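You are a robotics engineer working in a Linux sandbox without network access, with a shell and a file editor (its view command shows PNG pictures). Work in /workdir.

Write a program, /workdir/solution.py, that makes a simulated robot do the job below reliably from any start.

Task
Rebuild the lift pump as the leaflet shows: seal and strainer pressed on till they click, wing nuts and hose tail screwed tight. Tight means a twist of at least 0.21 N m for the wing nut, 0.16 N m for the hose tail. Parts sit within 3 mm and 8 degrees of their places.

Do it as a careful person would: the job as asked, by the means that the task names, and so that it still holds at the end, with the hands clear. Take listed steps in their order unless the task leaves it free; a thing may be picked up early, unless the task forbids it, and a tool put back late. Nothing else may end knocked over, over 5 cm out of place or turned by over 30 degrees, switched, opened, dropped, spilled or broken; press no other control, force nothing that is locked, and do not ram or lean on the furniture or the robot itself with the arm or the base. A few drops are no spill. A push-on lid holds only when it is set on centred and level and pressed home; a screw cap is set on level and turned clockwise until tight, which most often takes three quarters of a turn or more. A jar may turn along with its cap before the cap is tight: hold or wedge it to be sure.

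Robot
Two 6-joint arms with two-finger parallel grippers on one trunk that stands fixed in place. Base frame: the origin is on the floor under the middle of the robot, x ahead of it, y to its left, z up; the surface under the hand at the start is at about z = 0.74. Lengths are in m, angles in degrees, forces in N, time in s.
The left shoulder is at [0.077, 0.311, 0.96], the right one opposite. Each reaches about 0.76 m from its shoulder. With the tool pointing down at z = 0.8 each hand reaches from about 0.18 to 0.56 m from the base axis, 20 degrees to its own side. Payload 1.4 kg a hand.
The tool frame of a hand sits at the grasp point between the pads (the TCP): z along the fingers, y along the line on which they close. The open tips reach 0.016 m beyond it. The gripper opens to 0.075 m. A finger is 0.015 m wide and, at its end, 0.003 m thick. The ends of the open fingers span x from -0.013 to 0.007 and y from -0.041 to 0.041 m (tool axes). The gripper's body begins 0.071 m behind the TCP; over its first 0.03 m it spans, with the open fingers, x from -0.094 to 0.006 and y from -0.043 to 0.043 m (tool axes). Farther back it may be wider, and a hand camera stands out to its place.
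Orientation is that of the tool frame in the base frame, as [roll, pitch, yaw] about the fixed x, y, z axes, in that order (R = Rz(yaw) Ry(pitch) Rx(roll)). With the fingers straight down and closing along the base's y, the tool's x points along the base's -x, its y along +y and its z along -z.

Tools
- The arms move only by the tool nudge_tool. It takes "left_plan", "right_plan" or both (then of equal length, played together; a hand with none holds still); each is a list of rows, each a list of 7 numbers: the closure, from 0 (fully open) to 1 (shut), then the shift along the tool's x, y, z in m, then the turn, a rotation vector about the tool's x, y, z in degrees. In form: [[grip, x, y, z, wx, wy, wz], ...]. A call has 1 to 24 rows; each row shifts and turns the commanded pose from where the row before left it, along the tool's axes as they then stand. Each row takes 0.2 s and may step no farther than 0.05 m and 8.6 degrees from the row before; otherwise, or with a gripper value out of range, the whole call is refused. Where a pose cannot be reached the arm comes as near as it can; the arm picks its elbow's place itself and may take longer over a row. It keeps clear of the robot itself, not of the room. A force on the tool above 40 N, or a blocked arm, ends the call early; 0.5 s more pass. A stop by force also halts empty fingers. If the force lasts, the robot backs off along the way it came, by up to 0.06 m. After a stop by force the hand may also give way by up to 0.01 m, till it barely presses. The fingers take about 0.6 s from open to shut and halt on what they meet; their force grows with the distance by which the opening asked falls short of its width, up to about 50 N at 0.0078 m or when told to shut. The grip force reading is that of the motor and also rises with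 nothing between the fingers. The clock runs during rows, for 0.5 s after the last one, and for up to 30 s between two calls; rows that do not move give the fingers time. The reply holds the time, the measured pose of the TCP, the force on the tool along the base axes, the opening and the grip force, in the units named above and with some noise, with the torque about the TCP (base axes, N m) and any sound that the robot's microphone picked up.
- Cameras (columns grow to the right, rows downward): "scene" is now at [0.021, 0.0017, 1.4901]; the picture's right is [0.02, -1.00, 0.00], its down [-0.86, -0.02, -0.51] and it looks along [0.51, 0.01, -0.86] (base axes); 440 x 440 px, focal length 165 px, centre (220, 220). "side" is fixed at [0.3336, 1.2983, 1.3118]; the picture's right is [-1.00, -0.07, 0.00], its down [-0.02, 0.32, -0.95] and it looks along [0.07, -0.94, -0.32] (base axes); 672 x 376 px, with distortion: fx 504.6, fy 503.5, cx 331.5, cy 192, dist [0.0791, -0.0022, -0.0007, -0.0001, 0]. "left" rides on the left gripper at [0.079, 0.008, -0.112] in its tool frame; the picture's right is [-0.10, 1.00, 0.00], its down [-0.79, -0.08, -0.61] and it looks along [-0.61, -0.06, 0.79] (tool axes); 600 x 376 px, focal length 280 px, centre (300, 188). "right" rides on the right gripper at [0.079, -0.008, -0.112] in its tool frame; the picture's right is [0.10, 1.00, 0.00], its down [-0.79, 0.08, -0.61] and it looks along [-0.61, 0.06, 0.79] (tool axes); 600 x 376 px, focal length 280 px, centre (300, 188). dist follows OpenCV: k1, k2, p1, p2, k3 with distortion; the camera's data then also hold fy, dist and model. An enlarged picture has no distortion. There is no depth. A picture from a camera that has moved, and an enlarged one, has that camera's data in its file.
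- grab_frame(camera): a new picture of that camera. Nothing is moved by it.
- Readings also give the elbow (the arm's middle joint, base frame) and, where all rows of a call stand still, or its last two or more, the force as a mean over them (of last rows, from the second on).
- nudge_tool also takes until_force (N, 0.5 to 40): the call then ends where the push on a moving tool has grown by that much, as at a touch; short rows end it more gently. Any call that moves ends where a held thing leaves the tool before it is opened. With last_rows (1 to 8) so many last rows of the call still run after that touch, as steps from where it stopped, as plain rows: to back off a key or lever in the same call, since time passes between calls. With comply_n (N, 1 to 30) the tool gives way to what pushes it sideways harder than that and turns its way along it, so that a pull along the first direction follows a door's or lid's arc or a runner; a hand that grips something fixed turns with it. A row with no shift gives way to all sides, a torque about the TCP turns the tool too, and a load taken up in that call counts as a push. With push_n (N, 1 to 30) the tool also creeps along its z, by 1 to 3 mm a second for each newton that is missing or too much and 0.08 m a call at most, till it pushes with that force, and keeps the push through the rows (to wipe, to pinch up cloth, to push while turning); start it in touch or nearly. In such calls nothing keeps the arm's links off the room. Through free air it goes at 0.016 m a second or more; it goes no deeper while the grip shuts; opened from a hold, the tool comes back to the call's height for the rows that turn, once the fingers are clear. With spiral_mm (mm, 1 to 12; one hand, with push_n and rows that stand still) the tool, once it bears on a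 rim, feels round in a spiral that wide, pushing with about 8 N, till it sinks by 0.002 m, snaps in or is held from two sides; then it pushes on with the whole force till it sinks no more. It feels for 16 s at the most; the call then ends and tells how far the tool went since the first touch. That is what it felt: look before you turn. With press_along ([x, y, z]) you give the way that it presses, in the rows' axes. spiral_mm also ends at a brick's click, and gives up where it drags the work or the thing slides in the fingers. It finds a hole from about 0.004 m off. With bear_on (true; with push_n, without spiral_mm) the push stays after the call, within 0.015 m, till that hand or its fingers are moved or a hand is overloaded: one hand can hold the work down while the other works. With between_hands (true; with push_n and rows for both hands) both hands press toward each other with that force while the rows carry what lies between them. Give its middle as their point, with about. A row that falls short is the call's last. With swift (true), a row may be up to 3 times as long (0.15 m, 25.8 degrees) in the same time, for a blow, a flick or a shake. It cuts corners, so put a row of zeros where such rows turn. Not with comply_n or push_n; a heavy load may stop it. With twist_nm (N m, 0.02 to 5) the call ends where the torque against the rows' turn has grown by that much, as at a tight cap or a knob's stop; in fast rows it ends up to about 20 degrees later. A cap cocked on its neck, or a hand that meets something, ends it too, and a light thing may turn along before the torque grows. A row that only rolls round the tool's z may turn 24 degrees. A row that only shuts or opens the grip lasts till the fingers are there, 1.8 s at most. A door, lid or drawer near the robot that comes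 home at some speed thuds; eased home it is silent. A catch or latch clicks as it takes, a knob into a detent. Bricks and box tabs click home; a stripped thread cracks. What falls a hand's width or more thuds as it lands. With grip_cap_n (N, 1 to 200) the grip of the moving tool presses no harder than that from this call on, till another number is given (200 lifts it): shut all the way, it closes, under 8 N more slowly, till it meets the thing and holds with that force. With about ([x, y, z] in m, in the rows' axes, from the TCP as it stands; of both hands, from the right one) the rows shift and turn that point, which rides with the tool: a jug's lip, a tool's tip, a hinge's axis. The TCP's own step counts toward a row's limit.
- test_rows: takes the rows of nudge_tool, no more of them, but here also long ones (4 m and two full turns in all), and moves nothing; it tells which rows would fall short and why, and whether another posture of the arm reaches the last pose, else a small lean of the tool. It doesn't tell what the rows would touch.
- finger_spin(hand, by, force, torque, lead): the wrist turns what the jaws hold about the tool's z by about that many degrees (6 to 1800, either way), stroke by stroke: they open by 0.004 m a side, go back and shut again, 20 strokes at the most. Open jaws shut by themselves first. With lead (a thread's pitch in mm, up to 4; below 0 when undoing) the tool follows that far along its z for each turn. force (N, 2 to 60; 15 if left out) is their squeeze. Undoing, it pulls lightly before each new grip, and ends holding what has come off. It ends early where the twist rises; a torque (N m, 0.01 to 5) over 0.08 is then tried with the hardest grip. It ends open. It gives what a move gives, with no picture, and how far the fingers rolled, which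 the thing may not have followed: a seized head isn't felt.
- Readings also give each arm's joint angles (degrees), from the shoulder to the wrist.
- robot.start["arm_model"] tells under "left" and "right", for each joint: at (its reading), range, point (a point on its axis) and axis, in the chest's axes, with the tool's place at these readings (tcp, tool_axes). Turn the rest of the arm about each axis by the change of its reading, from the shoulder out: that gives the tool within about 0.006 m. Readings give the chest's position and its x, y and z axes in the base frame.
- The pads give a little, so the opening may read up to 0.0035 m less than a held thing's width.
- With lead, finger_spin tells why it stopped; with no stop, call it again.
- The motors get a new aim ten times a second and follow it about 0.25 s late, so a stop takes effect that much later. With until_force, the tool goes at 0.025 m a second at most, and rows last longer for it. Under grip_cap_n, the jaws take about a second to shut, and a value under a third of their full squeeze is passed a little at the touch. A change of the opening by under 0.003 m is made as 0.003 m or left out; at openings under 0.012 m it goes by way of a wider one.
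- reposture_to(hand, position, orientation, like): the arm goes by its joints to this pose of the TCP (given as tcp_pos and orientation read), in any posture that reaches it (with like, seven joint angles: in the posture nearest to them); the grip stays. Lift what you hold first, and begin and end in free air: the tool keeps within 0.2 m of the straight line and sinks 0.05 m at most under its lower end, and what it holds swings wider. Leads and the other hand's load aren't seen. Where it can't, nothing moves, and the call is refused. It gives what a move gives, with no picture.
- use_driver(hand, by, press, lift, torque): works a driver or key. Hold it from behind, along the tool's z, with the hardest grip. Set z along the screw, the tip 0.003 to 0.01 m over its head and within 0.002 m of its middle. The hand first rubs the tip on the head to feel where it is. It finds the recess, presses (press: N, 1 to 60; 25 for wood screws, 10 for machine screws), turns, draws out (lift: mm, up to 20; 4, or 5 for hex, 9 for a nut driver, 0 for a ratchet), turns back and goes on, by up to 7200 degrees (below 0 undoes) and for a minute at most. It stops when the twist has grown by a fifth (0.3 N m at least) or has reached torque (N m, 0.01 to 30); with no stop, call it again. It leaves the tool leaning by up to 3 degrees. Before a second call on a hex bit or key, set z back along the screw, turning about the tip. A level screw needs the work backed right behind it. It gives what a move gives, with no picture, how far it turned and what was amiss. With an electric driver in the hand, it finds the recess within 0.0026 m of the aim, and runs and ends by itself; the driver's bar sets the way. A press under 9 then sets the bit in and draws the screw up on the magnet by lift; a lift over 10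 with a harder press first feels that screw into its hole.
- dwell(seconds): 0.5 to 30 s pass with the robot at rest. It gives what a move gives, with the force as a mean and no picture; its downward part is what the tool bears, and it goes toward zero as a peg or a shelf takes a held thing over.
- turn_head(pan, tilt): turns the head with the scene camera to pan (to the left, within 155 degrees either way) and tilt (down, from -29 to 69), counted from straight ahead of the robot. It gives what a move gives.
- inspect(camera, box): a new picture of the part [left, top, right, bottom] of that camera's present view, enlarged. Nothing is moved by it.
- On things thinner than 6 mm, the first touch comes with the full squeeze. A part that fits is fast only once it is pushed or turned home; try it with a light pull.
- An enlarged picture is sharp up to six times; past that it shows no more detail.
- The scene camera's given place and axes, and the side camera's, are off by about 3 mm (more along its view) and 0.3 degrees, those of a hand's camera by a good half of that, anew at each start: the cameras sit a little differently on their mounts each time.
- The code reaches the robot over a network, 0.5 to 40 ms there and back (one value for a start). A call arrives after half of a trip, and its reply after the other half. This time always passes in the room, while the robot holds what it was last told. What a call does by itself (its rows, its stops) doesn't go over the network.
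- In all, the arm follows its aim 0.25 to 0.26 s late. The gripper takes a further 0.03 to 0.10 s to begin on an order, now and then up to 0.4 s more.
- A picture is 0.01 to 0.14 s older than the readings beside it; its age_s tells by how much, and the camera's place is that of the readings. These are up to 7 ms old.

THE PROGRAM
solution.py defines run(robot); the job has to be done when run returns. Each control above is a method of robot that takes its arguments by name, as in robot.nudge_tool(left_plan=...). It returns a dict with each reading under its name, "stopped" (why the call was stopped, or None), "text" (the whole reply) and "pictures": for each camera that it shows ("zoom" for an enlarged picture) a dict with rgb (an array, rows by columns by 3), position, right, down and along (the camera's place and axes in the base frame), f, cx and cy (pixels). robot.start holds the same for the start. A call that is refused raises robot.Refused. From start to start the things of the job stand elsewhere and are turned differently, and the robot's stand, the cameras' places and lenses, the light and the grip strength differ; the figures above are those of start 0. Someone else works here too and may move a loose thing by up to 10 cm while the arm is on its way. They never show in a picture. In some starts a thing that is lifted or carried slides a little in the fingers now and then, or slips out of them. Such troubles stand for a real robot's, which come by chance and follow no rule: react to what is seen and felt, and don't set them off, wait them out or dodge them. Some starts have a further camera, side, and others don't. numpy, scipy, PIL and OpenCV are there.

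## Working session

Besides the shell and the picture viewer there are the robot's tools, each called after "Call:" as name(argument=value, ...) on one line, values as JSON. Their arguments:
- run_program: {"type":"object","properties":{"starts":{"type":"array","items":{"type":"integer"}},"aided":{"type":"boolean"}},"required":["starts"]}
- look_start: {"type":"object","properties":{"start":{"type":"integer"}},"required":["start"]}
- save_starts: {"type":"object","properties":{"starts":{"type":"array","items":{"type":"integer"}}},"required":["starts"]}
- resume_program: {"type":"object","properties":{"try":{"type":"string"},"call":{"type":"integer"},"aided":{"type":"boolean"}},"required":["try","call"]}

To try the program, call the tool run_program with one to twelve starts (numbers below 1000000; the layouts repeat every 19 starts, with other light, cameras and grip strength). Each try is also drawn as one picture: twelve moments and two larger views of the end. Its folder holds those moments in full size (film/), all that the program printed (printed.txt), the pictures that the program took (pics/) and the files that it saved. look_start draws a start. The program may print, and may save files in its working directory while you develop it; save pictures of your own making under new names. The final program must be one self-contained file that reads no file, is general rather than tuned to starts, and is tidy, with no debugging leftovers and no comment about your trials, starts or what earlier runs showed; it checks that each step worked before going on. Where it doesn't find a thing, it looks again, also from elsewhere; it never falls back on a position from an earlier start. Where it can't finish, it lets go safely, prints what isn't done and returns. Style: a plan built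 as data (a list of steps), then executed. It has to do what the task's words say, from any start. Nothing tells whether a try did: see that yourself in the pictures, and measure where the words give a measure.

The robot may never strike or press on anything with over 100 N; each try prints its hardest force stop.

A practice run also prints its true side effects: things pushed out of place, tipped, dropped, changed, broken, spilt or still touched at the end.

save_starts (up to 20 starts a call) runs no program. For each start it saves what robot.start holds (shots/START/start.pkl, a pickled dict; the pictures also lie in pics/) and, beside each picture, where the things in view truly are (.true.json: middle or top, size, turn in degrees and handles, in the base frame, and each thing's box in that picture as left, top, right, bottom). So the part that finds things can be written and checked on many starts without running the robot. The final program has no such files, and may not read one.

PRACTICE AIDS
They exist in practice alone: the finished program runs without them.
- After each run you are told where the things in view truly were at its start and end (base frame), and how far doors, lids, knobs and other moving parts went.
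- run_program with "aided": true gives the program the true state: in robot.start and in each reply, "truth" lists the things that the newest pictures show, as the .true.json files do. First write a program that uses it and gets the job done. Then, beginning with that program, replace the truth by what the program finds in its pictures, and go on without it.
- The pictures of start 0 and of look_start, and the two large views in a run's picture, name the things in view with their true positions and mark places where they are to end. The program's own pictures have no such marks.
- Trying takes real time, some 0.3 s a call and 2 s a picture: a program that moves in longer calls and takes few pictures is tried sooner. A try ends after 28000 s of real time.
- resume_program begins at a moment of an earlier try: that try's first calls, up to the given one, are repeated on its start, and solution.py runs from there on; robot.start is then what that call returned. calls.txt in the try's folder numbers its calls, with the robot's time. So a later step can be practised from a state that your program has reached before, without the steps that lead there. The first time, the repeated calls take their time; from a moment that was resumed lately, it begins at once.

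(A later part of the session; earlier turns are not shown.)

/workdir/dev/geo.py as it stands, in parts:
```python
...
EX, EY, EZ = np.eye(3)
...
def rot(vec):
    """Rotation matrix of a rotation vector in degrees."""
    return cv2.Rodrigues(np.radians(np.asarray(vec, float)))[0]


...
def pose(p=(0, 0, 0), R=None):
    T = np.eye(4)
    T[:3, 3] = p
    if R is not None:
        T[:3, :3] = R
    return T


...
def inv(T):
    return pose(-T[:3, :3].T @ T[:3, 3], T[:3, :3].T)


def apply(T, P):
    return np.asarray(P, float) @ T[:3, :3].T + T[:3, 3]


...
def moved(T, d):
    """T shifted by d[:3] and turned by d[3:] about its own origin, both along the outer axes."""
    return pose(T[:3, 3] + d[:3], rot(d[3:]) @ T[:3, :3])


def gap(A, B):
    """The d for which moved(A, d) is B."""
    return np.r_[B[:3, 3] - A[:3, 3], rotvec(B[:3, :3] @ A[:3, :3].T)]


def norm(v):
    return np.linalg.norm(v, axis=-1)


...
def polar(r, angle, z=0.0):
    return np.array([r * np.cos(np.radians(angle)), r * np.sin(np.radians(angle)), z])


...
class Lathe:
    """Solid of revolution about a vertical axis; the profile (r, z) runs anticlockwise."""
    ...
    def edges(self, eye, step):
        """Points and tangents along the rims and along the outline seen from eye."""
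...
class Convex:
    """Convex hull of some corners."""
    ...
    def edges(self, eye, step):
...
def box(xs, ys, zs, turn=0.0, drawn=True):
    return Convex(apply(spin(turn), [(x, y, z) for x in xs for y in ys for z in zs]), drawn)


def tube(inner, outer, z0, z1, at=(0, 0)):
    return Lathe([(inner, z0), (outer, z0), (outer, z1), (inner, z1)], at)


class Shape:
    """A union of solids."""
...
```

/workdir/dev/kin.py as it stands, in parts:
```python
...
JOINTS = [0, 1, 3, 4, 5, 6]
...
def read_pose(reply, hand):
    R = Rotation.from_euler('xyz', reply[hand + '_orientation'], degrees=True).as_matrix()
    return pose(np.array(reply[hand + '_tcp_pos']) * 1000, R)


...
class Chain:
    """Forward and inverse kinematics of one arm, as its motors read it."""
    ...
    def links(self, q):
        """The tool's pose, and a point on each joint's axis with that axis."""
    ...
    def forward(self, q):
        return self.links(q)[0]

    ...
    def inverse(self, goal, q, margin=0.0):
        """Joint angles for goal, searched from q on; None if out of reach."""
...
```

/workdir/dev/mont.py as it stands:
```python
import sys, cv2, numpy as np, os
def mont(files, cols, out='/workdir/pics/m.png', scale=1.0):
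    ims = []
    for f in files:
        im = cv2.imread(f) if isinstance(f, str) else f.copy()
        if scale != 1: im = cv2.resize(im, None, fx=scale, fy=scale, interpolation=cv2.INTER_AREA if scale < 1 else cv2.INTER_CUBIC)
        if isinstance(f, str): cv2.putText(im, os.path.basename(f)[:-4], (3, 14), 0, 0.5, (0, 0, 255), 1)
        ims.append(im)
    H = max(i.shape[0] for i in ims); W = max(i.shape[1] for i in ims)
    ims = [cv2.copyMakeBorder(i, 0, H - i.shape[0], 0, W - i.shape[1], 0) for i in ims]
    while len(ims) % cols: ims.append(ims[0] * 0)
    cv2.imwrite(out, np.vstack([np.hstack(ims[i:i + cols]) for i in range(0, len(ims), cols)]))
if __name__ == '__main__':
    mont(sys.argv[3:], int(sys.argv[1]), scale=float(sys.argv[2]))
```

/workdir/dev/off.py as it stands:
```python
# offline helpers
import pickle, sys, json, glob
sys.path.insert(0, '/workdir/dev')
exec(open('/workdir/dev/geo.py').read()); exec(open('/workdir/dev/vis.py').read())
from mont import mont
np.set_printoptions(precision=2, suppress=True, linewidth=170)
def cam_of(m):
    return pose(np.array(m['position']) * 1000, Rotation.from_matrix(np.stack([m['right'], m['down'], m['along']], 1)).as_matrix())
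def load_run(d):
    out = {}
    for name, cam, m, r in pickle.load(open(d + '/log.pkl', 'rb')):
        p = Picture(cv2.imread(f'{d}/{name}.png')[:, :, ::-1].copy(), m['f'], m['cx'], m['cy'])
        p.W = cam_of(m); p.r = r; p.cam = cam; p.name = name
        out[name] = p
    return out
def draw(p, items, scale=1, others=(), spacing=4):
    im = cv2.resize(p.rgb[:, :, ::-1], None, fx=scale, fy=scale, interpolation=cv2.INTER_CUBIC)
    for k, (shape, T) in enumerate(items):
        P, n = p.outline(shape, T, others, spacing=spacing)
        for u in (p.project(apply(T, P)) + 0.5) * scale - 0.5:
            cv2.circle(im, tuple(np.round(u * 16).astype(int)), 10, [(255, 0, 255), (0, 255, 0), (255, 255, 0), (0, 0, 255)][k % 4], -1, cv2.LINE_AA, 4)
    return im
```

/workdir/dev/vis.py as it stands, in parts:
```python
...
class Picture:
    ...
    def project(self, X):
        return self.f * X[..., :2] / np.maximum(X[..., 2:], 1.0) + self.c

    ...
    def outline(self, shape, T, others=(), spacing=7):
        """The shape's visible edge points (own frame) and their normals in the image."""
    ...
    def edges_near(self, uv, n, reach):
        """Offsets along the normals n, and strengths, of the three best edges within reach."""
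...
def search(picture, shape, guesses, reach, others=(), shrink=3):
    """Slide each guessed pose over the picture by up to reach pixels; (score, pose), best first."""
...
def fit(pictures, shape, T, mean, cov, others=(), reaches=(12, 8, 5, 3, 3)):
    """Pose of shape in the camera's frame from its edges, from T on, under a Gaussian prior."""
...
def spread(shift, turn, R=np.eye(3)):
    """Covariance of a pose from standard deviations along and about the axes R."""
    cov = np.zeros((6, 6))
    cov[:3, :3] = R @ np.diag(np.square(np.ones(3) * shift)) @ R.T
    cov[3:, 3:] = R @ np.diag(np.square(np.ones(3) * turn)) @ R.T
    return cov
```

```bash
cd /workdir; cat > t6.py <<'EOF'
exec(open('dev/off.py').read()); exec(open('dev/kin.py').read())
moves, st = pickle.load(open('runs/007_start8/moves.pkl','rb'))
for h in ('right','left'):
    ch = Chain(st,h); E=[];D=[]
    for hh,q,q2,r in moves:
        if hh!=h: continue
        qm = ch.inverse(read_pose(r,h), q2)
        E.append(qm-q2); D.append(q2-q)
    E=np.array(E); D=np.array(D)
    big = np.abs(D).max(1)>2
    print(h)
    for j in range(6):
        s=np.sign(D[:,j])
        for nm,m in (('big',big&(np.abs(D[:,j])>1.5)),('small',~big)):
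            print(' j',j,nm,'+:',E[m&(s>0),j].mean().round(2),E[m&(s>0),j].std().round(2),' -:',E[m&(s<0),j].mean().round(2),E[m&(s<0),j].std().round(2), end=' |')
        print()
EOF
timeout 100 python3 t6.py
```

```text
right
 j 0 big +: -0.1 0.19  -: 0.19 0.11 | j 0 small +: -0.09 0.1  -: 0.28 0.06 |
 j 1 big +: -0.36 0.25  -: 0.4 0.2 | j 1 small +: -0.24 0.13  -: 0.33 0.25 |
 j 2 big +: -0.41 0.35  -: 0.31 0.43 | j 2 small +: -0.27 0.45  -: -0.05 0.22 |
 j 3 big +: -0.08 0.29  -: 0.24 0.36 | j 3 small +: 0.17 0.2  -: 0.17 0.21 |
 j 4 big +: -0.25 0.2  -: 0.25 0.14 | j 4 small +: -0.19 0.09  -: 0.28 0.02 |
 j 5 big +: -0.3 0.26  -: 0.24 0.19 | j 5 small +: -0.12 0.06  -: 0.21 0.09 |
left
 j 0 big +: -0.14 0.13  -: 0.22 0.15 | j 0 small +: -0.05 0.12  -: 0.13 0.08 |
 j 1 big +: -0.32 0.37  -: 0.33 0.16 | j 1 small +: -0.06 0.05  -: 0.32 0.18 |
 j 2 big +: -0.21 0.28  -: 0.16 0.55 | j 2 small +: -0.07 0.18  -: 0.11 0.25 |
 j 3 big +: -0.01 0.29  -: 0.13 0.29 | j 3 small +: -0.27 0.04  -: 0.36 0.18 |
 j 4 big +: -0.16 0.15  -: 0.26 0.21 | j 4 small +: -0.2 0.16  -: 0.26 0.0 |
 j 5 big +: -0.2 0.25  -: 0.29 0.17 | j 5 small +: -0.19 0.09  -: 0.14 0.17 |
```

```bash
cd /workdir; cat >> dev/off.py <<'EOF'
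def all_edges(shape, eye, step):
    f = [s.edges(eye, step) for s in shape.solids]
    return np.vstack([p for p, _ in f])
def fit_params(make, par, groups, free, sigma=1.0, rounds=(6, 4, 3, 2, 2), verbose=True, pose_cov=None):
    """groups: list of dict(pics, T, others). Joint GN on poses and shape parameters."""
    from scipy.spatial import cKDTree
    par = dict(par); p0 = dict(par); m = len(free)
    for reach in rounds:
        shape = make(**par)
        pert = [make(**{**par, k: par[k] + 1e-4}) for k in free]
        H = np.eye(m) / sigma ** 2; g = np.array([p0[k] - par[k] for k in free]) / sigma ** 2
        back = []; ag = 0; n_all = 0
        for G in groups:
            T = G['T']; A = np.zeros((6 + m, 6 + m)); b = np.zeros(6 + m)
            for p in G['pics']:
                P, n = p.outline(shape, T, G.get('others', ()), spacing=4)
                if len(P) < 5: continue
                step = max(0.4, 4 * norm(T[:3, 3]) / p.f); eye = inv(T)[:3, 3]
                E0 = all_edges(shape, eye, step); idx = cKDTree(E0).query(P)[1]
                X = apply(T, P); uv = p.project(X)
                off, st = p.edges_near(uv, n, reach + 1)
                w = np.tanh(st / 2) ** 2 / (1 + (off / (0.45 * reach)) ** 2) ** 2
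                bi = w.argmax(1)[:, None]; miss = np.take_along_axis(off, bi, 1)[:, 0]; w = np.take_along_axis(w, bi, 1)[:, 0]
                gg = p.f / X[:, 2:] * np.c_[n, -(n * X[:, :2]).sum(1) / X[:, 2]]
                Js = []
                for s in pert:
                    E1 = all_edges(s, eye, step)
                    d = (E1[idx] - P) if len(E1) == len(E0) else E1[cKDTree(E1).query(P)[1]] - P
                    d[norm(d) > 0.01] = 0
                    Js.append(((d @ T[:3, :3].T) * gg).sum(1) / 1e-4)
                J = np.c_[gg, np.radians(np.cross(X - T[:3, 3], gg)), np.array(Js).T]
                A += (J.T * w) @ J; b += (J.T * w) @ miss; ag += w.sum(); n_all += len(w)
            pr = np.linalg.inv(G['cov']) if 'cov' in G else np.eye(6) * 0.01
            A[:6, :6] += pr
            if 'mean' in G: b[:6] += pr @ gap(T, G['mean'])
            Ai = np.linalg.inv(A[:6, :6])
            H += A[6:, 6:] - A[6:, :6] @ Ai @ A[:6, 6:]; g += b[6:] - A[6:, :6] @ Ai @ b[:6]
            back.append((G, Ai, A[:6, 6:], b[:6]))
        d = np.linalg.solve(H, g)
        for k, x in zip(free, d): par[k] += x
        for G, Ai, B, b in back: G['T'] = moved(G['T'], Ai @ (b - B @ d))
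    if verbose:
        sd = np.sqrt(np.diag(np.linalg.inv(H)))
        print('share %.3f' % (ag / n_all), ', '.join(f'{k}={par[k]:.2f}' + (f'(±{s:.2f})' if s > 0.1 else '') for k, s in zip(free, sd)))
    return par
EOF
cat > dev/m_pump.py <<'EOF'
PP = dict(px=46.0, py=55.0, pz=8.0, fx=54.5, fy=63.5, fix=46.5, fiy=55.5, fz=6.0, br=35.0, bz=43.0, br2=33.0, bz2=45.0, hr=28.0, hz=66.0, cr=21.5, cz=56.0,
          lr=8.0, lz=52.0, aw=6.0, sr=3.0, sz=85.0, sc=0.8, shr=4.0, shz=77.0, oy=62.0, orr=13.0, oz0=50.0, oz=74.0, tr=10.0, tz=84.0, tb=7.5, ow=7.0, ocz=1.0, az=66.0, oaz=66.0)
def make_pump(px, py, pz, fx, fy, fix, fiy, fz, br, bz, br2, bz2, hr, hz, cr, cz, lr, lz, aw, sr, sz, sc, shr, shz, oy, orr, oz0, oz, tr, tz, tb, ow, ocz, az, oaz):
    S = [box((-px, px), (-py, py), (0, pz)),
         box((-fx, -fix), (-fy, fy), (0, fz)), box((fix, fx), (-fy, fy), (0, fz)), box((-fx, fx), (-fy, -fiy), (0, fz)), box((-fx, fx), (fiy, fy), (0, fz)),
         Lathe([(0, pz - 1), (br, pz - 1), (br, bz), (br2, bz2), (0, bz2)]),
         Lathe([(0, bz2 - 1), (hr, bz2 - 1), (hr, hz), (cr, hz), (cr, cz), (0, cz)]),
         Lathe([(0, cz - 1), (shr, cz - 1), (shr, shz), (0, shz)], rings=()),
         Lathe([(0, oz0), (orr, oz0), (orr, oz), (0, oz)], (0, oy)),
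         Lathe([(tb, oz - 1), (tr, oz - 1), (tr, tz), (tb, tz)], (0, oy)),
         box((-ow, ow), (25, 52), (lz, oaz))]
    for a in (-90, 30, 150):
        c = polar(44, a)
        S += [Lathe([(0, lz), (lr, lz), (lr, az), (0, az)], c), box((25, 44), (-aw, aw), (lz, az), a),
              Lathe([(0, az - 1), (sr, az - 1), (sr, sz - sc), (sr - sc, sz), (0, sz)], c, rings=(3,))]
    return Shape(*S)
EOF
cat > t7.py <<'EOF'
exec(open('dev/off.py').read()); exec(open('dev/m_pump.py').read())
R = load_run('runs/005_start16')
S = make_pump(**PP); B = pose([345,20,754])
ims=[]
for n,pts in (('motor_r1',[(335,93),(179,231),(436,281),(319,191),(297,317)]),('motor_r2',[(135,116),(242,268),(425,191),(272,175),(410,278)]),('motor_l1',[(191,372),(401,314),(180,258),(257,298),(389,213)])):
    p = R[n]; T0 = inv(p.W) @ B
    X = np.array([polar(44,-90,85),polar(44,30,85),polar(44,150,85),(0,0,77),(0,62,84)])
    K = np.array([[p.f,0,p.c[0]],[0,p.f,p.c[1]],[0,0,1]])
    ok,rv,tv = cv2.solvePnP(X,np.array(pts,float),K,None,cv2.Rodrigues(T0[:3,:3])[0],T0[:3,3].copy().reshape(3,1),True)
    T = pose(tv.ravel(), cv2.Rodrigues(rv)[0]); print(gap(p.W, B@inv(T)))
    ims.append(draw(p,[(S,T)],1.5))
mont(ims,2)
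EOF
timeout 100 python3 t7.py
```

```text
[-0.71  3.51  1.4   0.07 -4.06  1.03]
[-3.46  0.3  -2.42  0.44 -3.15  0.53]
[ 6.01  7.71  1.47  4.07  0.79 -0.96]
```

View /workdir/pics/m.png

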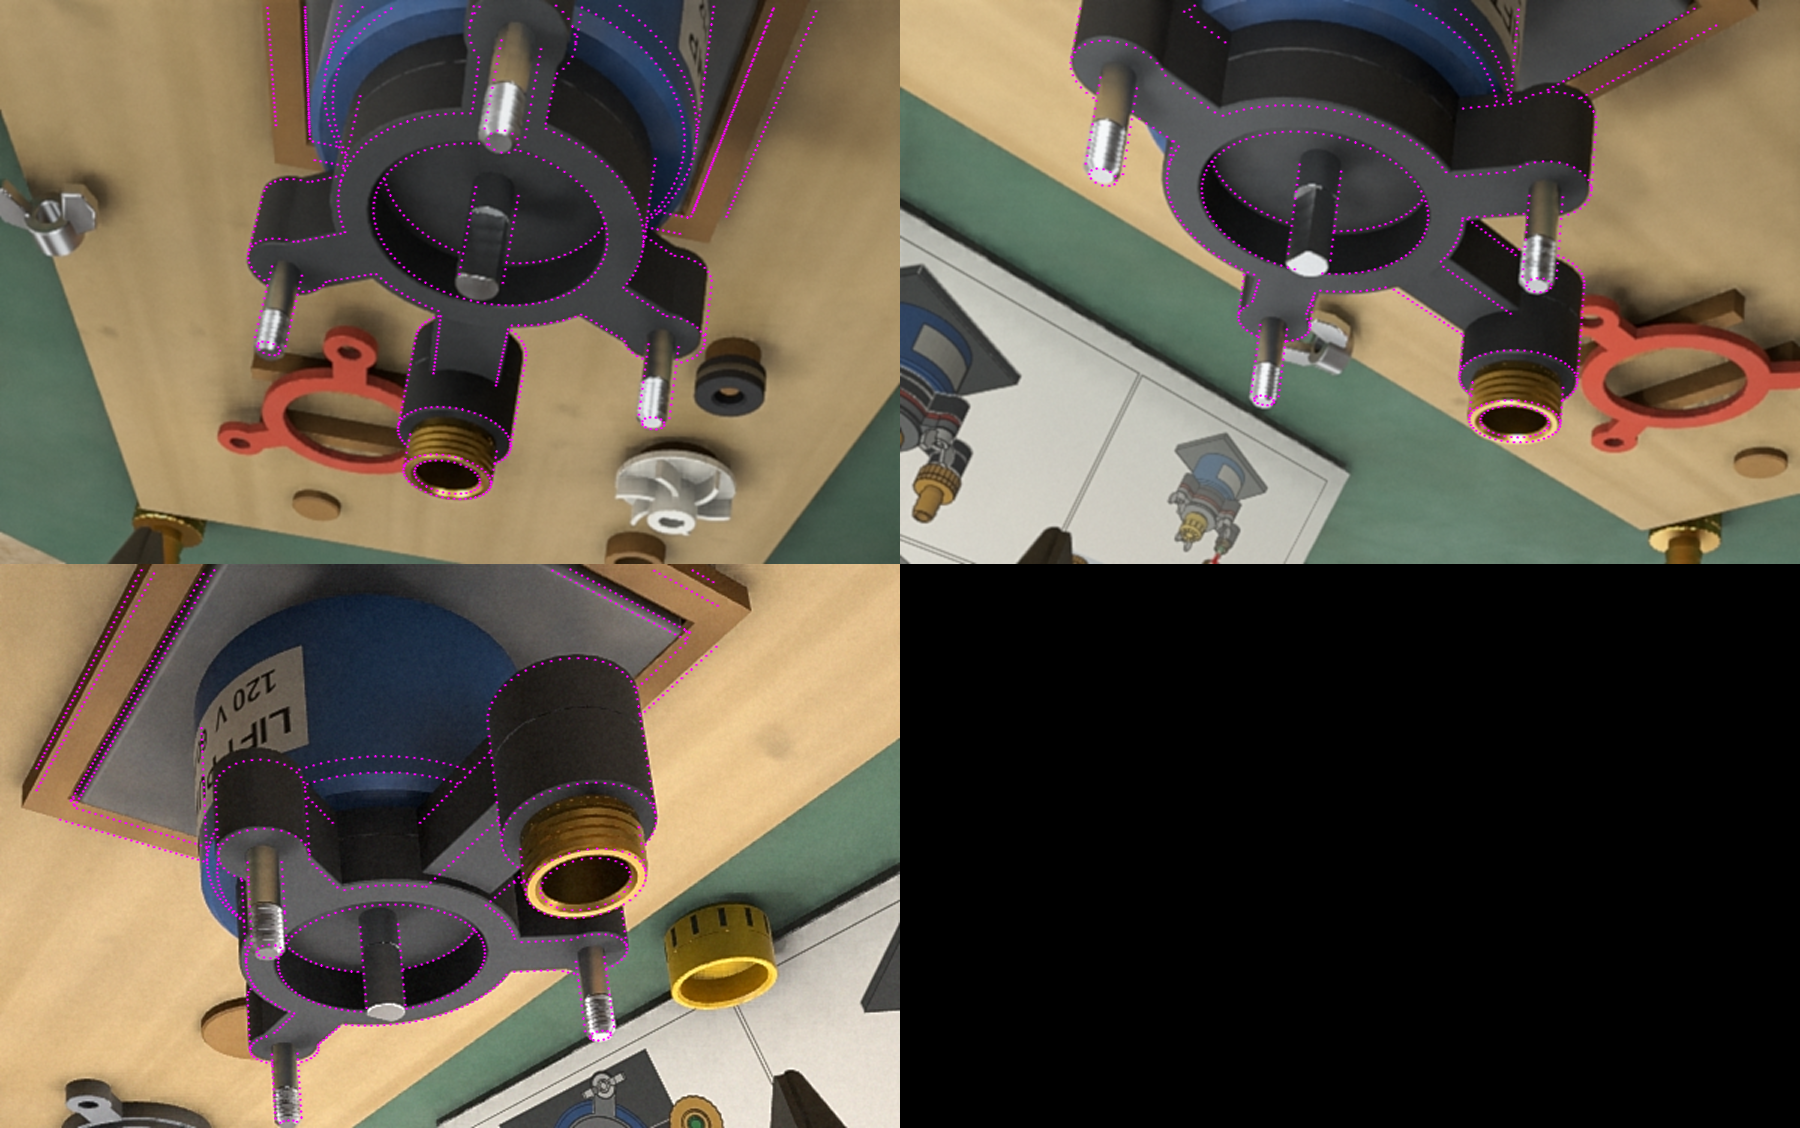

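```bash
cd /workdir; cat >> dev/m_pump.py <<'EOF'
PP.update(fz=8.0, pz=6.0, oaz=63.0, bz=39.0, bz2=41.0, br=36.0, br2=34.0, cr=22.0, tb=7.8)
BP = dict(bx=125.0, by=290.0, bt=14.0, p1=-110.0, p2=-172.0, p3=-234.0, pgx=-75.0, pgr=2.4, pgz=6.0, rx=-75.0, ry=247.0, rr=11.0, ri=7.5, rz=8.0, tx=50.0, ty=256.0, trr=9.0, ttz=3.0,
          cx=50.0, cy=-150.0, crr=19.0, ccz=2.0, sx=50.0, sy=-240.0, srr=12.0, ssz=3.0)
def make_board(bx, by, bt, p1, p2, p3, pgx, pgr, pgz, rx, ry, rr, ri, rz, tx, ty, trr, ttz, cx, cy, crr, ccz, sx, sy, srr, ssz):
    return Shape(box((-bx, bx), (-by, by), (-bt, 0)), *[tube(0, pgr, -1, pgz, (pgx, y)) for y in (p1, p2, p3)], tube(ri, rr, -1, rz, (rx, ry)),
                 tube(0, trr, -1, ttz, (tx, ty)), tube(0, crr, -1, ccz, (cx, cy)), tube(0, srr, -1, ssz, (sx, sy)))
def make_all(**k):
    return Shape(*make_pump(**{a: k[a] for a in PP}).solids, *make_board(**{a: k[a] for a in BP}).solids)
def rough_hand(w):
    S = [box((-94, 8), (-90, 90), (-140, -69))]
    for s in (-1, 1):
        S.append(Convex([(x, s * (w / 2 + y), z) for x, y, z in [(-8, -1, 17), (2, -1, 17), (-8, 4, 17), (2, 4, 17), (16, -1, -50), (-50, -1, -71), (14, 28, -71), (-50, 28, -71), (14, 28, -50), (14, -1, -71)]]))
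    return Shape(*S)
EOF
cat > t8.py <<'EOF'
exec(open('dev/off.py').read()); exec(open('dev/m_pump.py').read()); exec(open('dev/kin.py').read())
import time
R = load_run('runs/007_start8')
A = make_all(**PP, **BP); B = pose([395,20,754]); H = rough_hand(75)
groups=[]; ims=[]
for n in sorted(R):
    if not n.endswith('full'): continue
    t0=time.time()
    p = R[n]; T0 = inv(p.W) @ B
    oth = [(H, inv(p.W) @ read_pose(p.r, p.cam))]
    gs = [pose(R=rot(EZ*a)) @ T0 for a in (-4,-2,0,2,4)]
    sc, T = search(p, A, gs, 36, oth)[0]
    cov = spread(20, 4)
    f = fit([p], A, T, T, cov, oth, (14,10,8,5,3,3))
    pics=[p]
    if n[:3]+'_z' in R:
        pics.append(R[n[:3]+'_z']); f = fit(pics, A, f.T, T, cov, oth, (8,5,3,3))
    print(n[:3], '%.2f %.2f'%(sc,f.share), f.count, gap(p.W, B@inv(f.T)), '%.1fs'%(time.time()-t0))
    groups.append(dict(pics=pics,T=f.T,others=oth,name=n[:3],share=f.share))
    ims.append(draw(p,[(A,f.T)],1,oth))
pickle.dump([(g['name'],g['T'],g['share']) for g in groups], open('cal8.pkl','wb'))
mont(ims[::6],3)
EOF
timeout 500 python3 t8.py
```

```text
l00 0.26 0.37 1052 [-8.18  0.62 -2.26  1.31 -1.44 -2.29] 0.3s
l01 0.27 0.49 854 [-1.26  3.    1.72  0.69 -3.13 -3.09] 0.3s
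l02 0.28 0.43 1090 [ 1.75 -6.74  4.11 -0.78 -3.18 -2.81] 0.3s
l03 0.28 0.55 337 [-0.38 -3.32  0.41 -0.54 -2.31 -3.36] 0.2s
l04 0.24 0.46 1241 [-5.9   1.19 -1.22  0.79 -2.37 -2.79] 0.3s
l05 0.28 0.50 1131 [-0.11 -1.65  3.51  0.24 -2.85 -3.29] 0.3s
l06 0.29 0.43 1206 [-8.66  2.21 -1.72 -0.09 -2.28 -3.22] 0.3s
l07 0.29 0.37 1318 [-1.58 -8.34  1.9  -0.61 -1.76 -2.99] 0.3s
l08 0.26 0.47 1158 [-4.86  0.75 -1.63  0.43 -2.49 -3.33] 0.3s
l09 0.25 0.45 816 [-9.75  2.65 -0.49  0.12 -2.48 -3.46] 0.3s
l10 0.23 0.36 1240 [-1.65  2.95  2.98  1.09 -3.9  -1.91] 0.3s
l11 0.27 0.46 980 [-9.7   0.05  0.26  0.48 -1.44 -2.81] 0.3s
l12 0.29 0.39 1284 [-6.8   2.19 -1.46  0.24 -2.37 -3.28] 0.3s
l13 0.27 0.50 277 [-9.68  1.29  1.29  1.01 -1.3  -2.75] 0.1s
l14 0.32 0.45 983 [ 1.03 -6.06  3.11 -0.79 -2.74 -2.92] 0.3s
l15 0.26 0.47 1200 [-7.84  1.38 -0.72  0.59 -2.16 -3.26] 0.3s
l16 0.26 0.47 1350 [ 3.83  0.7   5.73  0.39 -4.76 -2.  ] 0.3s
l17 0.27 0.54 401 [ 0.86  1.01  3.13  0.1  -3.07 -2.94] 0.2s
l18 0.26 0.46 1208 [-7.53  1.02 -1.06  1.04 -2.   -2.6 ] 0.3s
l19 0.26 0.41 1199 [-5.02  1.76 -0.37  0.53 -2.73 -3.08] 0.3s
l20 0.29 0.46 1152 [-1.68  1.51 -0.67  0.13 -2.89 -3.16] 0.3s
l21 0.32 0.62 266 [-11.33  -3.54   0.23   0.34  -0.43  -2.33] 0.1s
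l22 0.27 0.39 1172 [ 0.81 -2.04  3.85  0.14 -3.68 -2.96] 0.3s
l23 0.32 0.44 1030 [-0.18 -0.71 -1.27 -0.04 -2.89 -3.14] 0.3s
l24 0.27 0.45 1146 [-10.67   0.51  -1.43   0.16  -1.94  -3.41] 0.3s
l25 0.26 0.52 321 [-0.62 -6.62  5.85 -0.64 -2.44 -3.26] 0.2s
r00 0.30 0.41 1258 [ 2.82 -1.19 -1.11 -0.12 -1.19  1.97] 0.3s
r01 0.27 0.41 1059 [-3.21 -2.56 -4.47  0.08 -0.35  2.89] 0.3s
r02 0.30 0.44 1112 [-0.03 -3.17 -4.61  0.07 -0.89  2.84] 0.3s
r03 0.25 0.49 812 [ 0.46 -2.73  0.05 -0.37 -0.85  2.45] 0.3s
r04 0.27 0.45 1296 [ 3.36 -0.1  -1.33  0.52 -2.    1.26] 0.3s
r05 0.23 0.53 1166 [ 2.28 -2.25  0.56 -0.44 -1.94  1.69] 0.3s
r06 0.23 0.45 1335 [ 2.85 -2.4   0.28 -0.63 -2.23  1.58] 0.3s
r07 0.23 0.42 1254 [ 1.47 -0.94 -5.78 -1.76  0.6   1.49] 0.3s
r08 0.26 0.44 1233 [-3.51 -1.69 -3.19 -0.13 -0.02  2.01] 0.3s
r09 0.27 0.40 1149 [ 3.07 -1.07 -2.36 -1.53 -0.66  1.89] 0.3s
r10 0.28 0.42 1247 [-2.77 -2.87 -3.49 -1.38  0.19  1.87] 0.3s
r11 0.24 0.43 1067 [-2.05 -3.18 -0.95 -1.02 -0.82  1.91] 0.3s
r12 0.29 0.42 1323 [-4.14 -1.19 -2.04  0.37 -0.71  2.07] 0.3s
r13 0.24 0.50 1147 [ 2.96  3.59 -0.03  0.8  -1.78  1.91] 0.3s
r14 0.23 0.37 1292 [ 2.42 -1.35 -5.26 -1.61  0.78  1.04] 0.3s
r15 0.34 0.41 1146 [ 0.77  0.18 -2.2  -0.15 -0.7   2.45] 0.3s
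r16 0.35 0.42 1288 [ 3.89  2.21 -2.24  0.31 -0.24  2.  ] 0.3s
r17 0.28 0.45 1056 [-1.91 -1.4  -2.21 -0.04 -0.41  2.54] 0.3s
r18 0.25 0.46 1377 [ 2.83  1.81 -0.37  0.54 -1.68  1.8 ] 0.3s
r19 0.31 0.62 288 [ 3.04  1.6  -1.22  0.36  0.23  2.02] 0.2s
r20 0.30 0.41 1332 [-2.36  2.04 -7.36 -0.84  0.49  1.32] 0.3s
r21 0.26 0.46 1132 [ 1.48  1.79 -0.4   0.07 -0.59  2.37] 0.3s
r22 0.28 0.44 1109 [-1.8  -2.63 -1.35 -0.87 -0.45  2.1 ] 0.3s
r23 0.29 0.46 1247 [-4.46  0.32 -2.47  0.03 -0.23  2.  ] 0.3s
r24 0.31 0.44 1271 [-4.61  0.46 -2.28  0.03  0.03  2.02] 0.3s
r25 0.34 0.54 230 [-3.6   0.65  0.71  0.65 -0.77  2.15] 0.1s
```

View /workdir/pics/m.png

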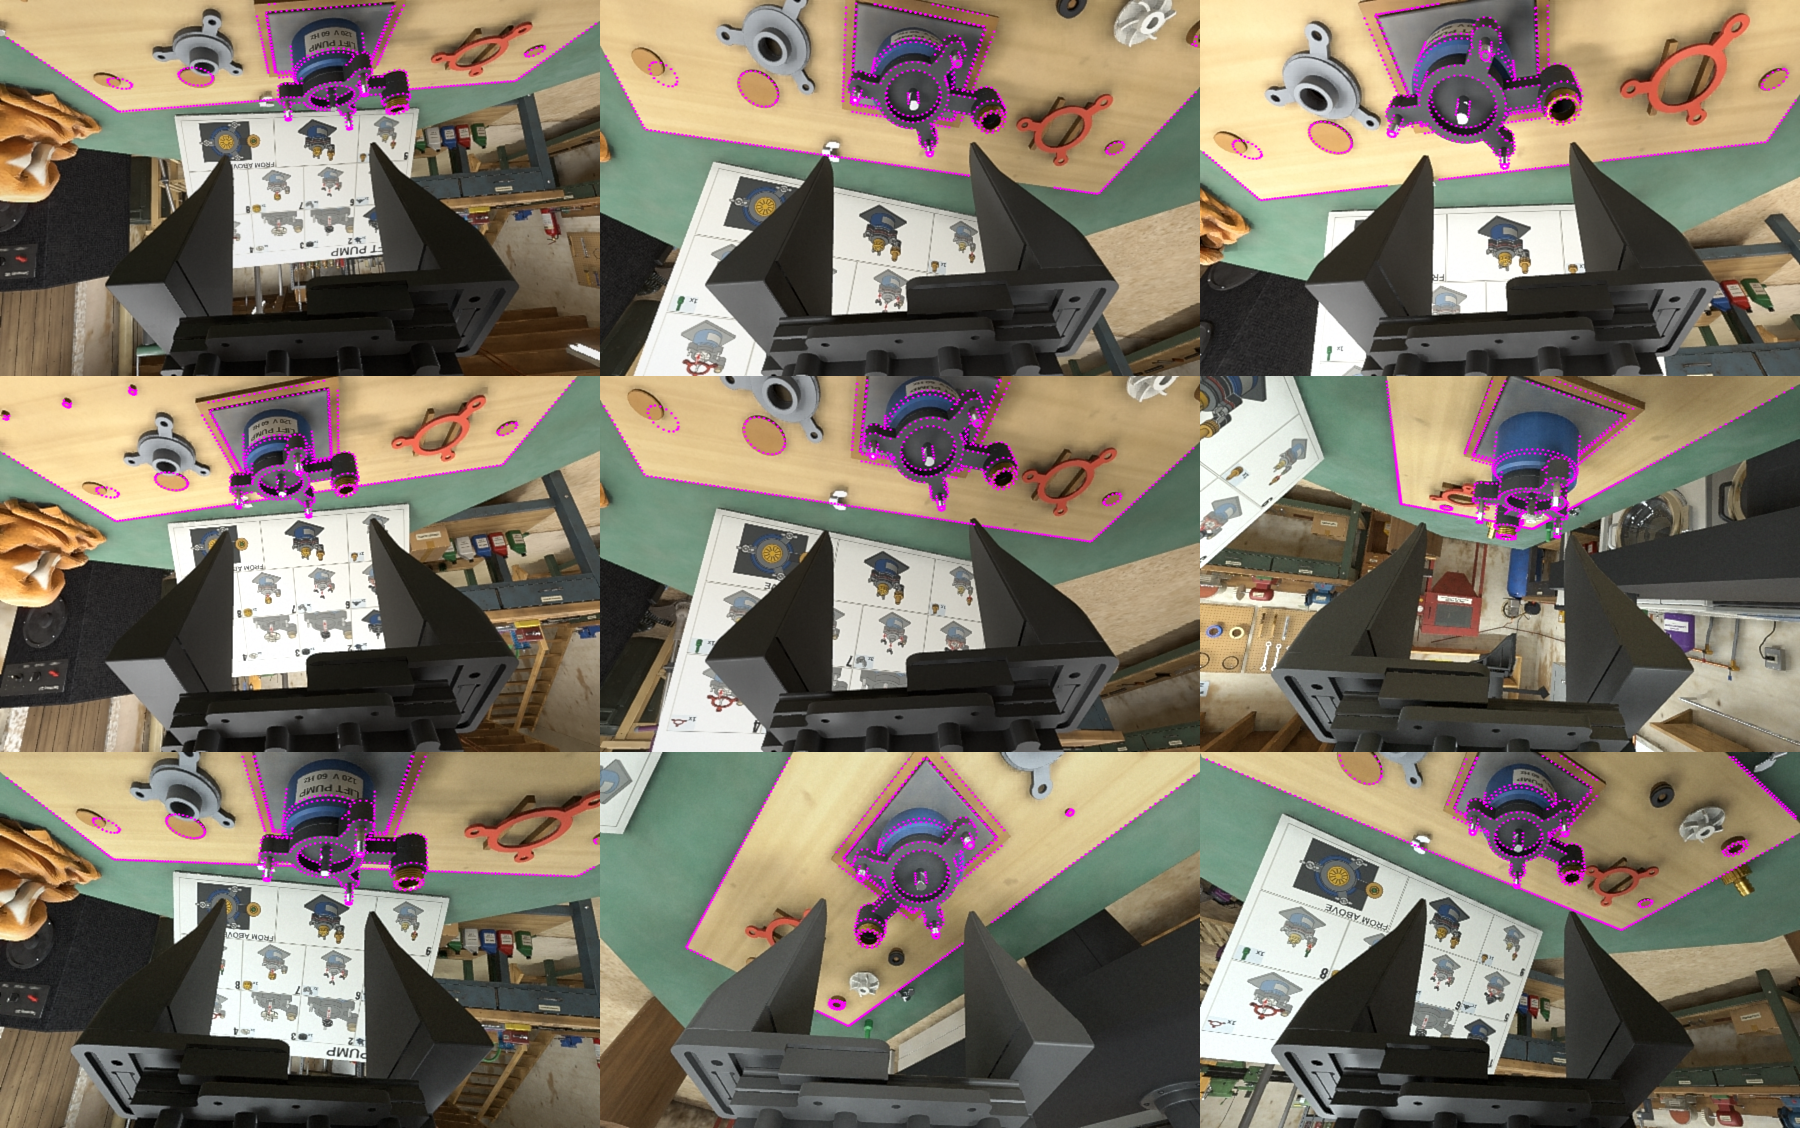

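```bash
cd /workdir; cat > t9.py <<'EOF'
exec(open('dev/off.py').read()); exec(open('dev/m_pump.py').read()); exec(open('dev/kin.py').read())
R = load_run('runs/007_start8'); H = rough_hand(75)
groups=[]
for n,T,sh in pickle.load(open('cal8.pkl','rb')):
    p=R[n+'_full']; groups.append(dict(pics=[p]+([R[n+'_z']] if n+'_z' in R else []),T=T,others=[(H, inv(p.W) @ read_pose(p.r, p.cam))],name=n))
par={**PP,**BP}; par.update(sy=-252.0, srr=15.0, ssz=2.0)
free=[k for k in par if k not in ('by','ocz','bt','shz')]
par=fit_params(make_all,par,groups,free,sigma=2.0,rounds=(6,4,3,2))
pickle.dump([(g['name'],g['T'],0) for g in groups], open('cal8b.pkl','wb')); pickle.dump(par,open('par.pkl','wb'))
A=make_all(**par)
mont([draw(g['pics'][1],[(A,g['T'])],1.5,g['others']) for g in groups if g['name'] in('l02','l12','r02','r18')],2)
EOF
time timeout 550 python3 t9.py
```

```text
share 0.687 px=46.23, py=54.65, pz=6.81, fx=54.42, fy=64.39, fix=46.33, fiy=56.35, fz=6.34, br=36.00, bz=39.95, br2=33.90, bz2=41.13, hr=28.87, hz=66.02, cr=22.05, cz=56.38, lr=7.92, lz=50.38, aw=6.91, sr=2.90, sz=85.77, sc=0.91, shr=3.93, oy=62.00, orr=12.95, oz0=50.39, oz=73.79, tr=9.89, tz=84.19, tb=8.23, ow=7.87, az=66.04, oaz=64.03, bx=124.74, p1=-110.23, p2=-172.11(±0.13), p3=-234.35(±0.21), pgx=-75.03, pgr=2.31, pgz=5.43, rx=-75.03, ry=245.23(±0.17), rr=11.34, ri=7.22, rz=8.72, tx=50.14(±0.11), ty=255.24(±0.18), trr=9.32, ttz=3.61(±0.11), cx=50.25, cy=-150.11, crr=19.80, ccz=3.53, sx=42.38(±0.21), sy=-250.51(±0.22), srr=13.11(±0.11), ssz=3.00(±0.16)
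real	1m43.459s
user	2m20.986s
sys	0m0.433s
```

View /workdir/pics/m.png

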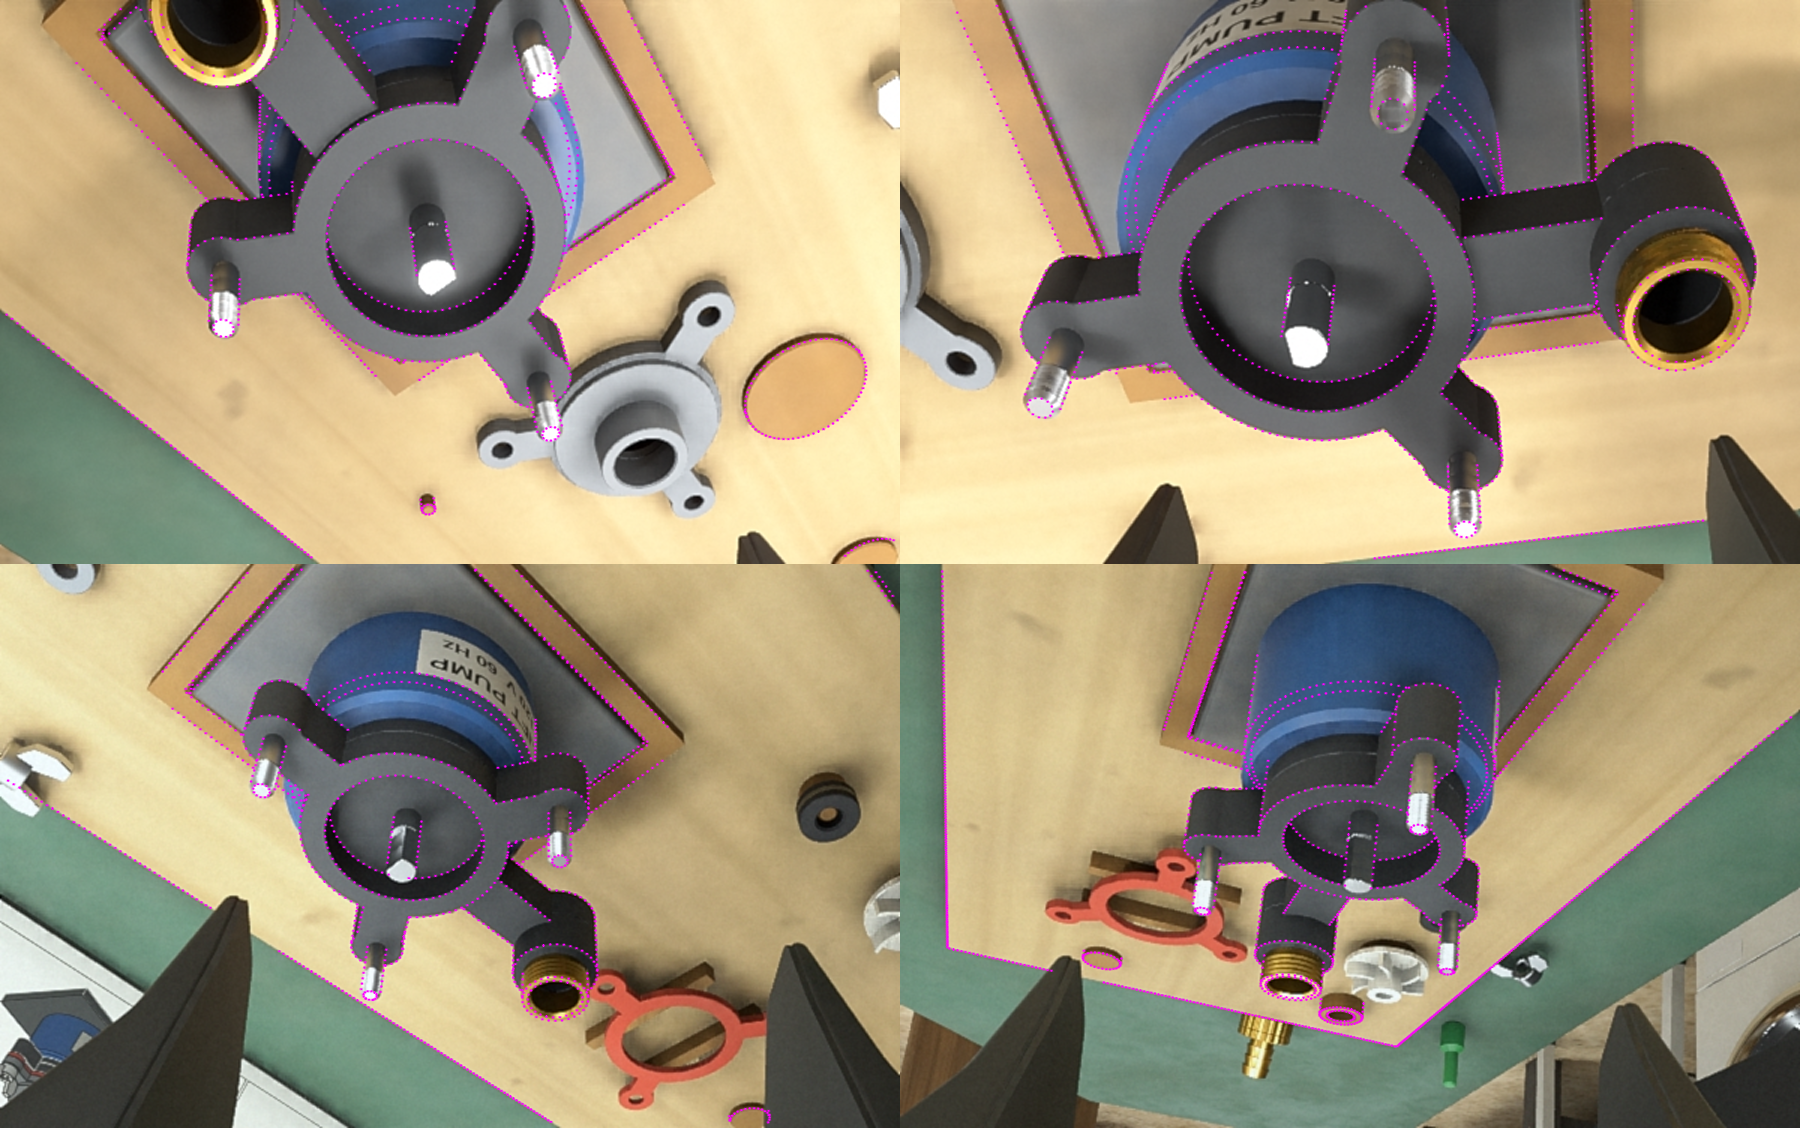

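```bash
cd /workdir; cat > t10.py <<'EOF'
exec(open('dev/off.py').read()); exec(open('dev/kin.py').read())
from scipy.optimize import least_squares
log = {n:(cam,m,r) for n,cam,m,r in pickle.load(open('runs/007_start8/log.pkl','rb'))}
moves, st = pickle.load(open('runs/007_start8/moves.pkl','rb'))
B = pose([395,20,754])
for h in ('right','left'):
    ch = Chain(st,h); data=[]
    TCs=[inv(read_pose(r,h))@cam_of(m) for n,(cam,m,r) in log.items() if cam==h]
    TC = pose(np.mean([t[:3,3] for t in TCs],0), Rotation.from_matrix([t[:3,:3] for t in TCs]).mean().as_matrix())
    print('TC scatter', np.std([gap(TC,t) for t in TCs],0))
    for n,T,_ in pickle.load(open('cal8b.pkl','rb')):
        cam,m,r = log[n+'_full']
        if cam!=h or n+'_z' not in log: continue
        q = np.array(r[h+'_joint angles'])[JOINTS]; q = ch.inverse(cam_of(m)@inv(TC), q)
        mv=[x for x in moves if x[3]['time_s']==r['time_s']][0]
        data.append((q, B@inv(T)@inv(TC), np.sign(mv[2]-mv[1]), mv[2]-mv[1]))
    def grav(q):
        T,P,A = ch.links(q); com = apply(T,[-35,0,-100]); out=np.zeros(6)
        for m,c,k in ((1.5,(P[1]+P[2])/2,2),(1.0,(P[2]+P[3])/2,3),(0.45,P[4],4),(0.4,P[5],5),(0.75,com,6)):
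            out[:k]+= (np.cross((c-P[:k])/1000,[0,0,-9.81*m])*A[:k]).sum(1)
        return out
    G=[grav(d[0]) for d in data]
    def res(x,use):
        out=[]
        for (q,W,s,_),g in zip(data,G):
            dq = x[:6].copy()
            if 'g' in use: dq+= x[6:12]*g
            if 'b' in use: dq+= x[12:18]*s
            if 's' in use: dq+= x[30:36]*np.tanh(g/0.1)
            if 'k' in use: dq+= x[36:42]*(q-ch.home)/100
            if 'h' in use: dq+= x[42:48]*np.sin(np.radians(q))+x[48:54]*np.cos(np.radians(q))
            T = ch.forward(q+dq)
            if 'c' in use: T = T@moved(np.eye(4),x[18:24])
            if 'w' in use: T = moved(pose(B[:3,3]),x[24:30])@inv(pose(B[:3,3]))@T
            out.append(gap(T,W)*[1,1,1,4,4,4])
        return np.r_[np.ravel(out), x*0.05]
    for use in ('','c','cw','cwg','cwb','cwgb','cwgbs','cwgbk','cwgbh'):
        f=least_squares(res,np.zeros(54),args=(use,),max_nfev=8); r=f.fun[:-54].reshape(-1,6)/[1,1,1,4,4,4]
        print(h,use.ljust(6),len(data),'rms',r.std(0))
        if use in('cwgb','cwgbs','cwgbk'): print(f.x.reshape(-1,6)[:7])
    dq=np.array([ch.inverse(W,q)-q for q,W,s,_ in data])
    pickle.dump((data,G,dq),open(f'dq_{h}.pkl','wb'))
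EOF
time timeout 550 python3 t10.py
```

```text
TC scatter [0.44 0.44 0.25 0.05 0.07 0.03]
right        24 rms [1.45 1.52 1.56 0.22 0.24 0.19]
right c      24 rms [1.03 0.97 1.39 0.17 0.16 0.17]
right cw     24 rms [0.73 0.9  0.44 0.08 0.1  0.16]
right cwg    24 rms [0.65 0.85 0.38 0.08 0.09 0.14]
right cwb    24 rms [0.36 0.4  0.32 0.06 0.07 0.06]
right cwgb   24 rms [0.26 0.34 0.26 0.06 0.06 0.04]
[[-0.17  0.3   0.13 -0.72 -0.64 -1.32]
 [-0.    0.04  0.01  0.32  0.61  0.82]
 [-0.17 -0.04 -0.02 -0.04 -0.06 -0.07]
 [ 2.02 -0.22  0.82  0.03  0.05 -1.15]
 [ 1.    1.02  5.42 -0.07 -0.89 -0.07]
 [ 0.    0.    0.    0.    0.    0.  ]
 [ 0.    0.    0.    0.    0.    0.  ]]
right cwgbs  24 rms [0.24 0.28 0.25 0.06 0.06 0.04]
[[-0.17  0.17  0.22 -0.94 -0.64 -1.33]
 [ 0.    0.04 -0.04  0.25  0.11  0.03]
 [-0.17 -0.04 -0.02 -0.04 -0.04 -0.07]
 [ 2.   -0.22  0.83  0.02  0.04 -1.16]
 [ 0.93  0.96  5.61 -0.09 -0.87 -0.08]
 [-0.    0.17  0.22  0.19  0.16  0.4 ]
 [ 0.    0.    0.    0.    0.    0.  ]]
right cwgbk  24 rms [0.27 0.34 0.24 0.06 0.06 0.03]
[[-0.17 -0.32  0.83 -0.7  -0.64 -1.32]
 [-0.    0.13 -0.12  0.58  0.31  0.99]
 [-0.18 -0.04 -0.02 -0.04 -0.06 -0.06]
 [ 1.98 -0.22  0.97  0.03  0.03 -1.14]
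 [ 0.92  0.95  5.46 -0.07 -0.88 -0.07]
 [-0.   -0.    0.   -0.   -0.   -0.  ]
 [ 0.02 -1.06  0.18  0.47 -0.29 -0.02]]
right cwgbh  24 rms [0.21 0.28 0.25 0.05 0.05 0.04]
TC scatter [0.39 0.27 0.23 0.07 0.05 0.04]
left        21 rms [1.56 1.92 2.25 0.38 0.32 0.17]
left c      21 rms [0.81 1.14 2.07 0.32 0.18 0.19]
left cw     21 rms [0.59 0.59 0.39 0.09 0.07 0.14]
left cwg    21 rms [0.52 0.56 0.29 0.07 0.06 0.14]
left cwb    21 rms [0.18 0.2  0.26 0.07 0.04 0.04]
left cwgb   21 rms [0.15 0.21 0.17 0.04 0.03 0.04]
[[ 0.45  0.68  0.97 -2.51  0.06 -1.99]
 [ 0.    0.04 -0.12  0.26  0.64 -0.67]
 [-0.13 -0.04  0.   -0.02 -0.07 -0.06]
 [ 0.81  1.1  -1.89 -0.19  0.02  1.14]
 [-2.76  1.96  9.65  0.06 -1.37  0.3 ]
 [ 0.    0.    0.    0.    0.    0.  ]
 [ 0.    0.    0.    0.    0.    0.  ]]
left cwgbs  21 rms [0.15 0.2  0.18 0.03 0.03 0.04]
[[ 0.44  0.33  0.51 -2.78  0.06 -1.98]
 [ 0.    0.04 -0.13  0.24  0.33 -0.05]
 [-0.13 -0.04  0.01 -0.02 -0.07 -0.06]
 [ 0.79  1.08 -1.91 -0.19  0.01  1.15]
 [-2.81  2.    9.44  0.08 -1.36  0.29]
 [-0.    0.33  0.51  0.3   0.08 -0.54]
 [ 0.    0.    0.    0.    0.    0.  ]]
left cwgbk  21 rms [0.16 0.21 0.16 0.04 0.03 0.03]
[[ 0.43  0.15  1.4  -2.38  0.05 -1.98]
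 [ 0.    0.11 -0.22  0.19  1.51 -0.72]
 [-0.13 -0.04 -0.01 -0.03 -0.07 -0.06]
 [ 0.97  1.08 -1.77 -0.2   0.06  1.14]
 [-2.83  2.02  9.42  0.06 -1.4   0.27]
 [-0.    0.   -0.   -0.    0.    0.  ]
 [-0.   -0.75  0.23  0.01  0.82 -0.01]]
left cwgbh  21 rms [0.15 0.2  0.17 0.04 0.03 0.03]
real	0m24.542s
user	0m35.895s
sys	0m0.072s
```

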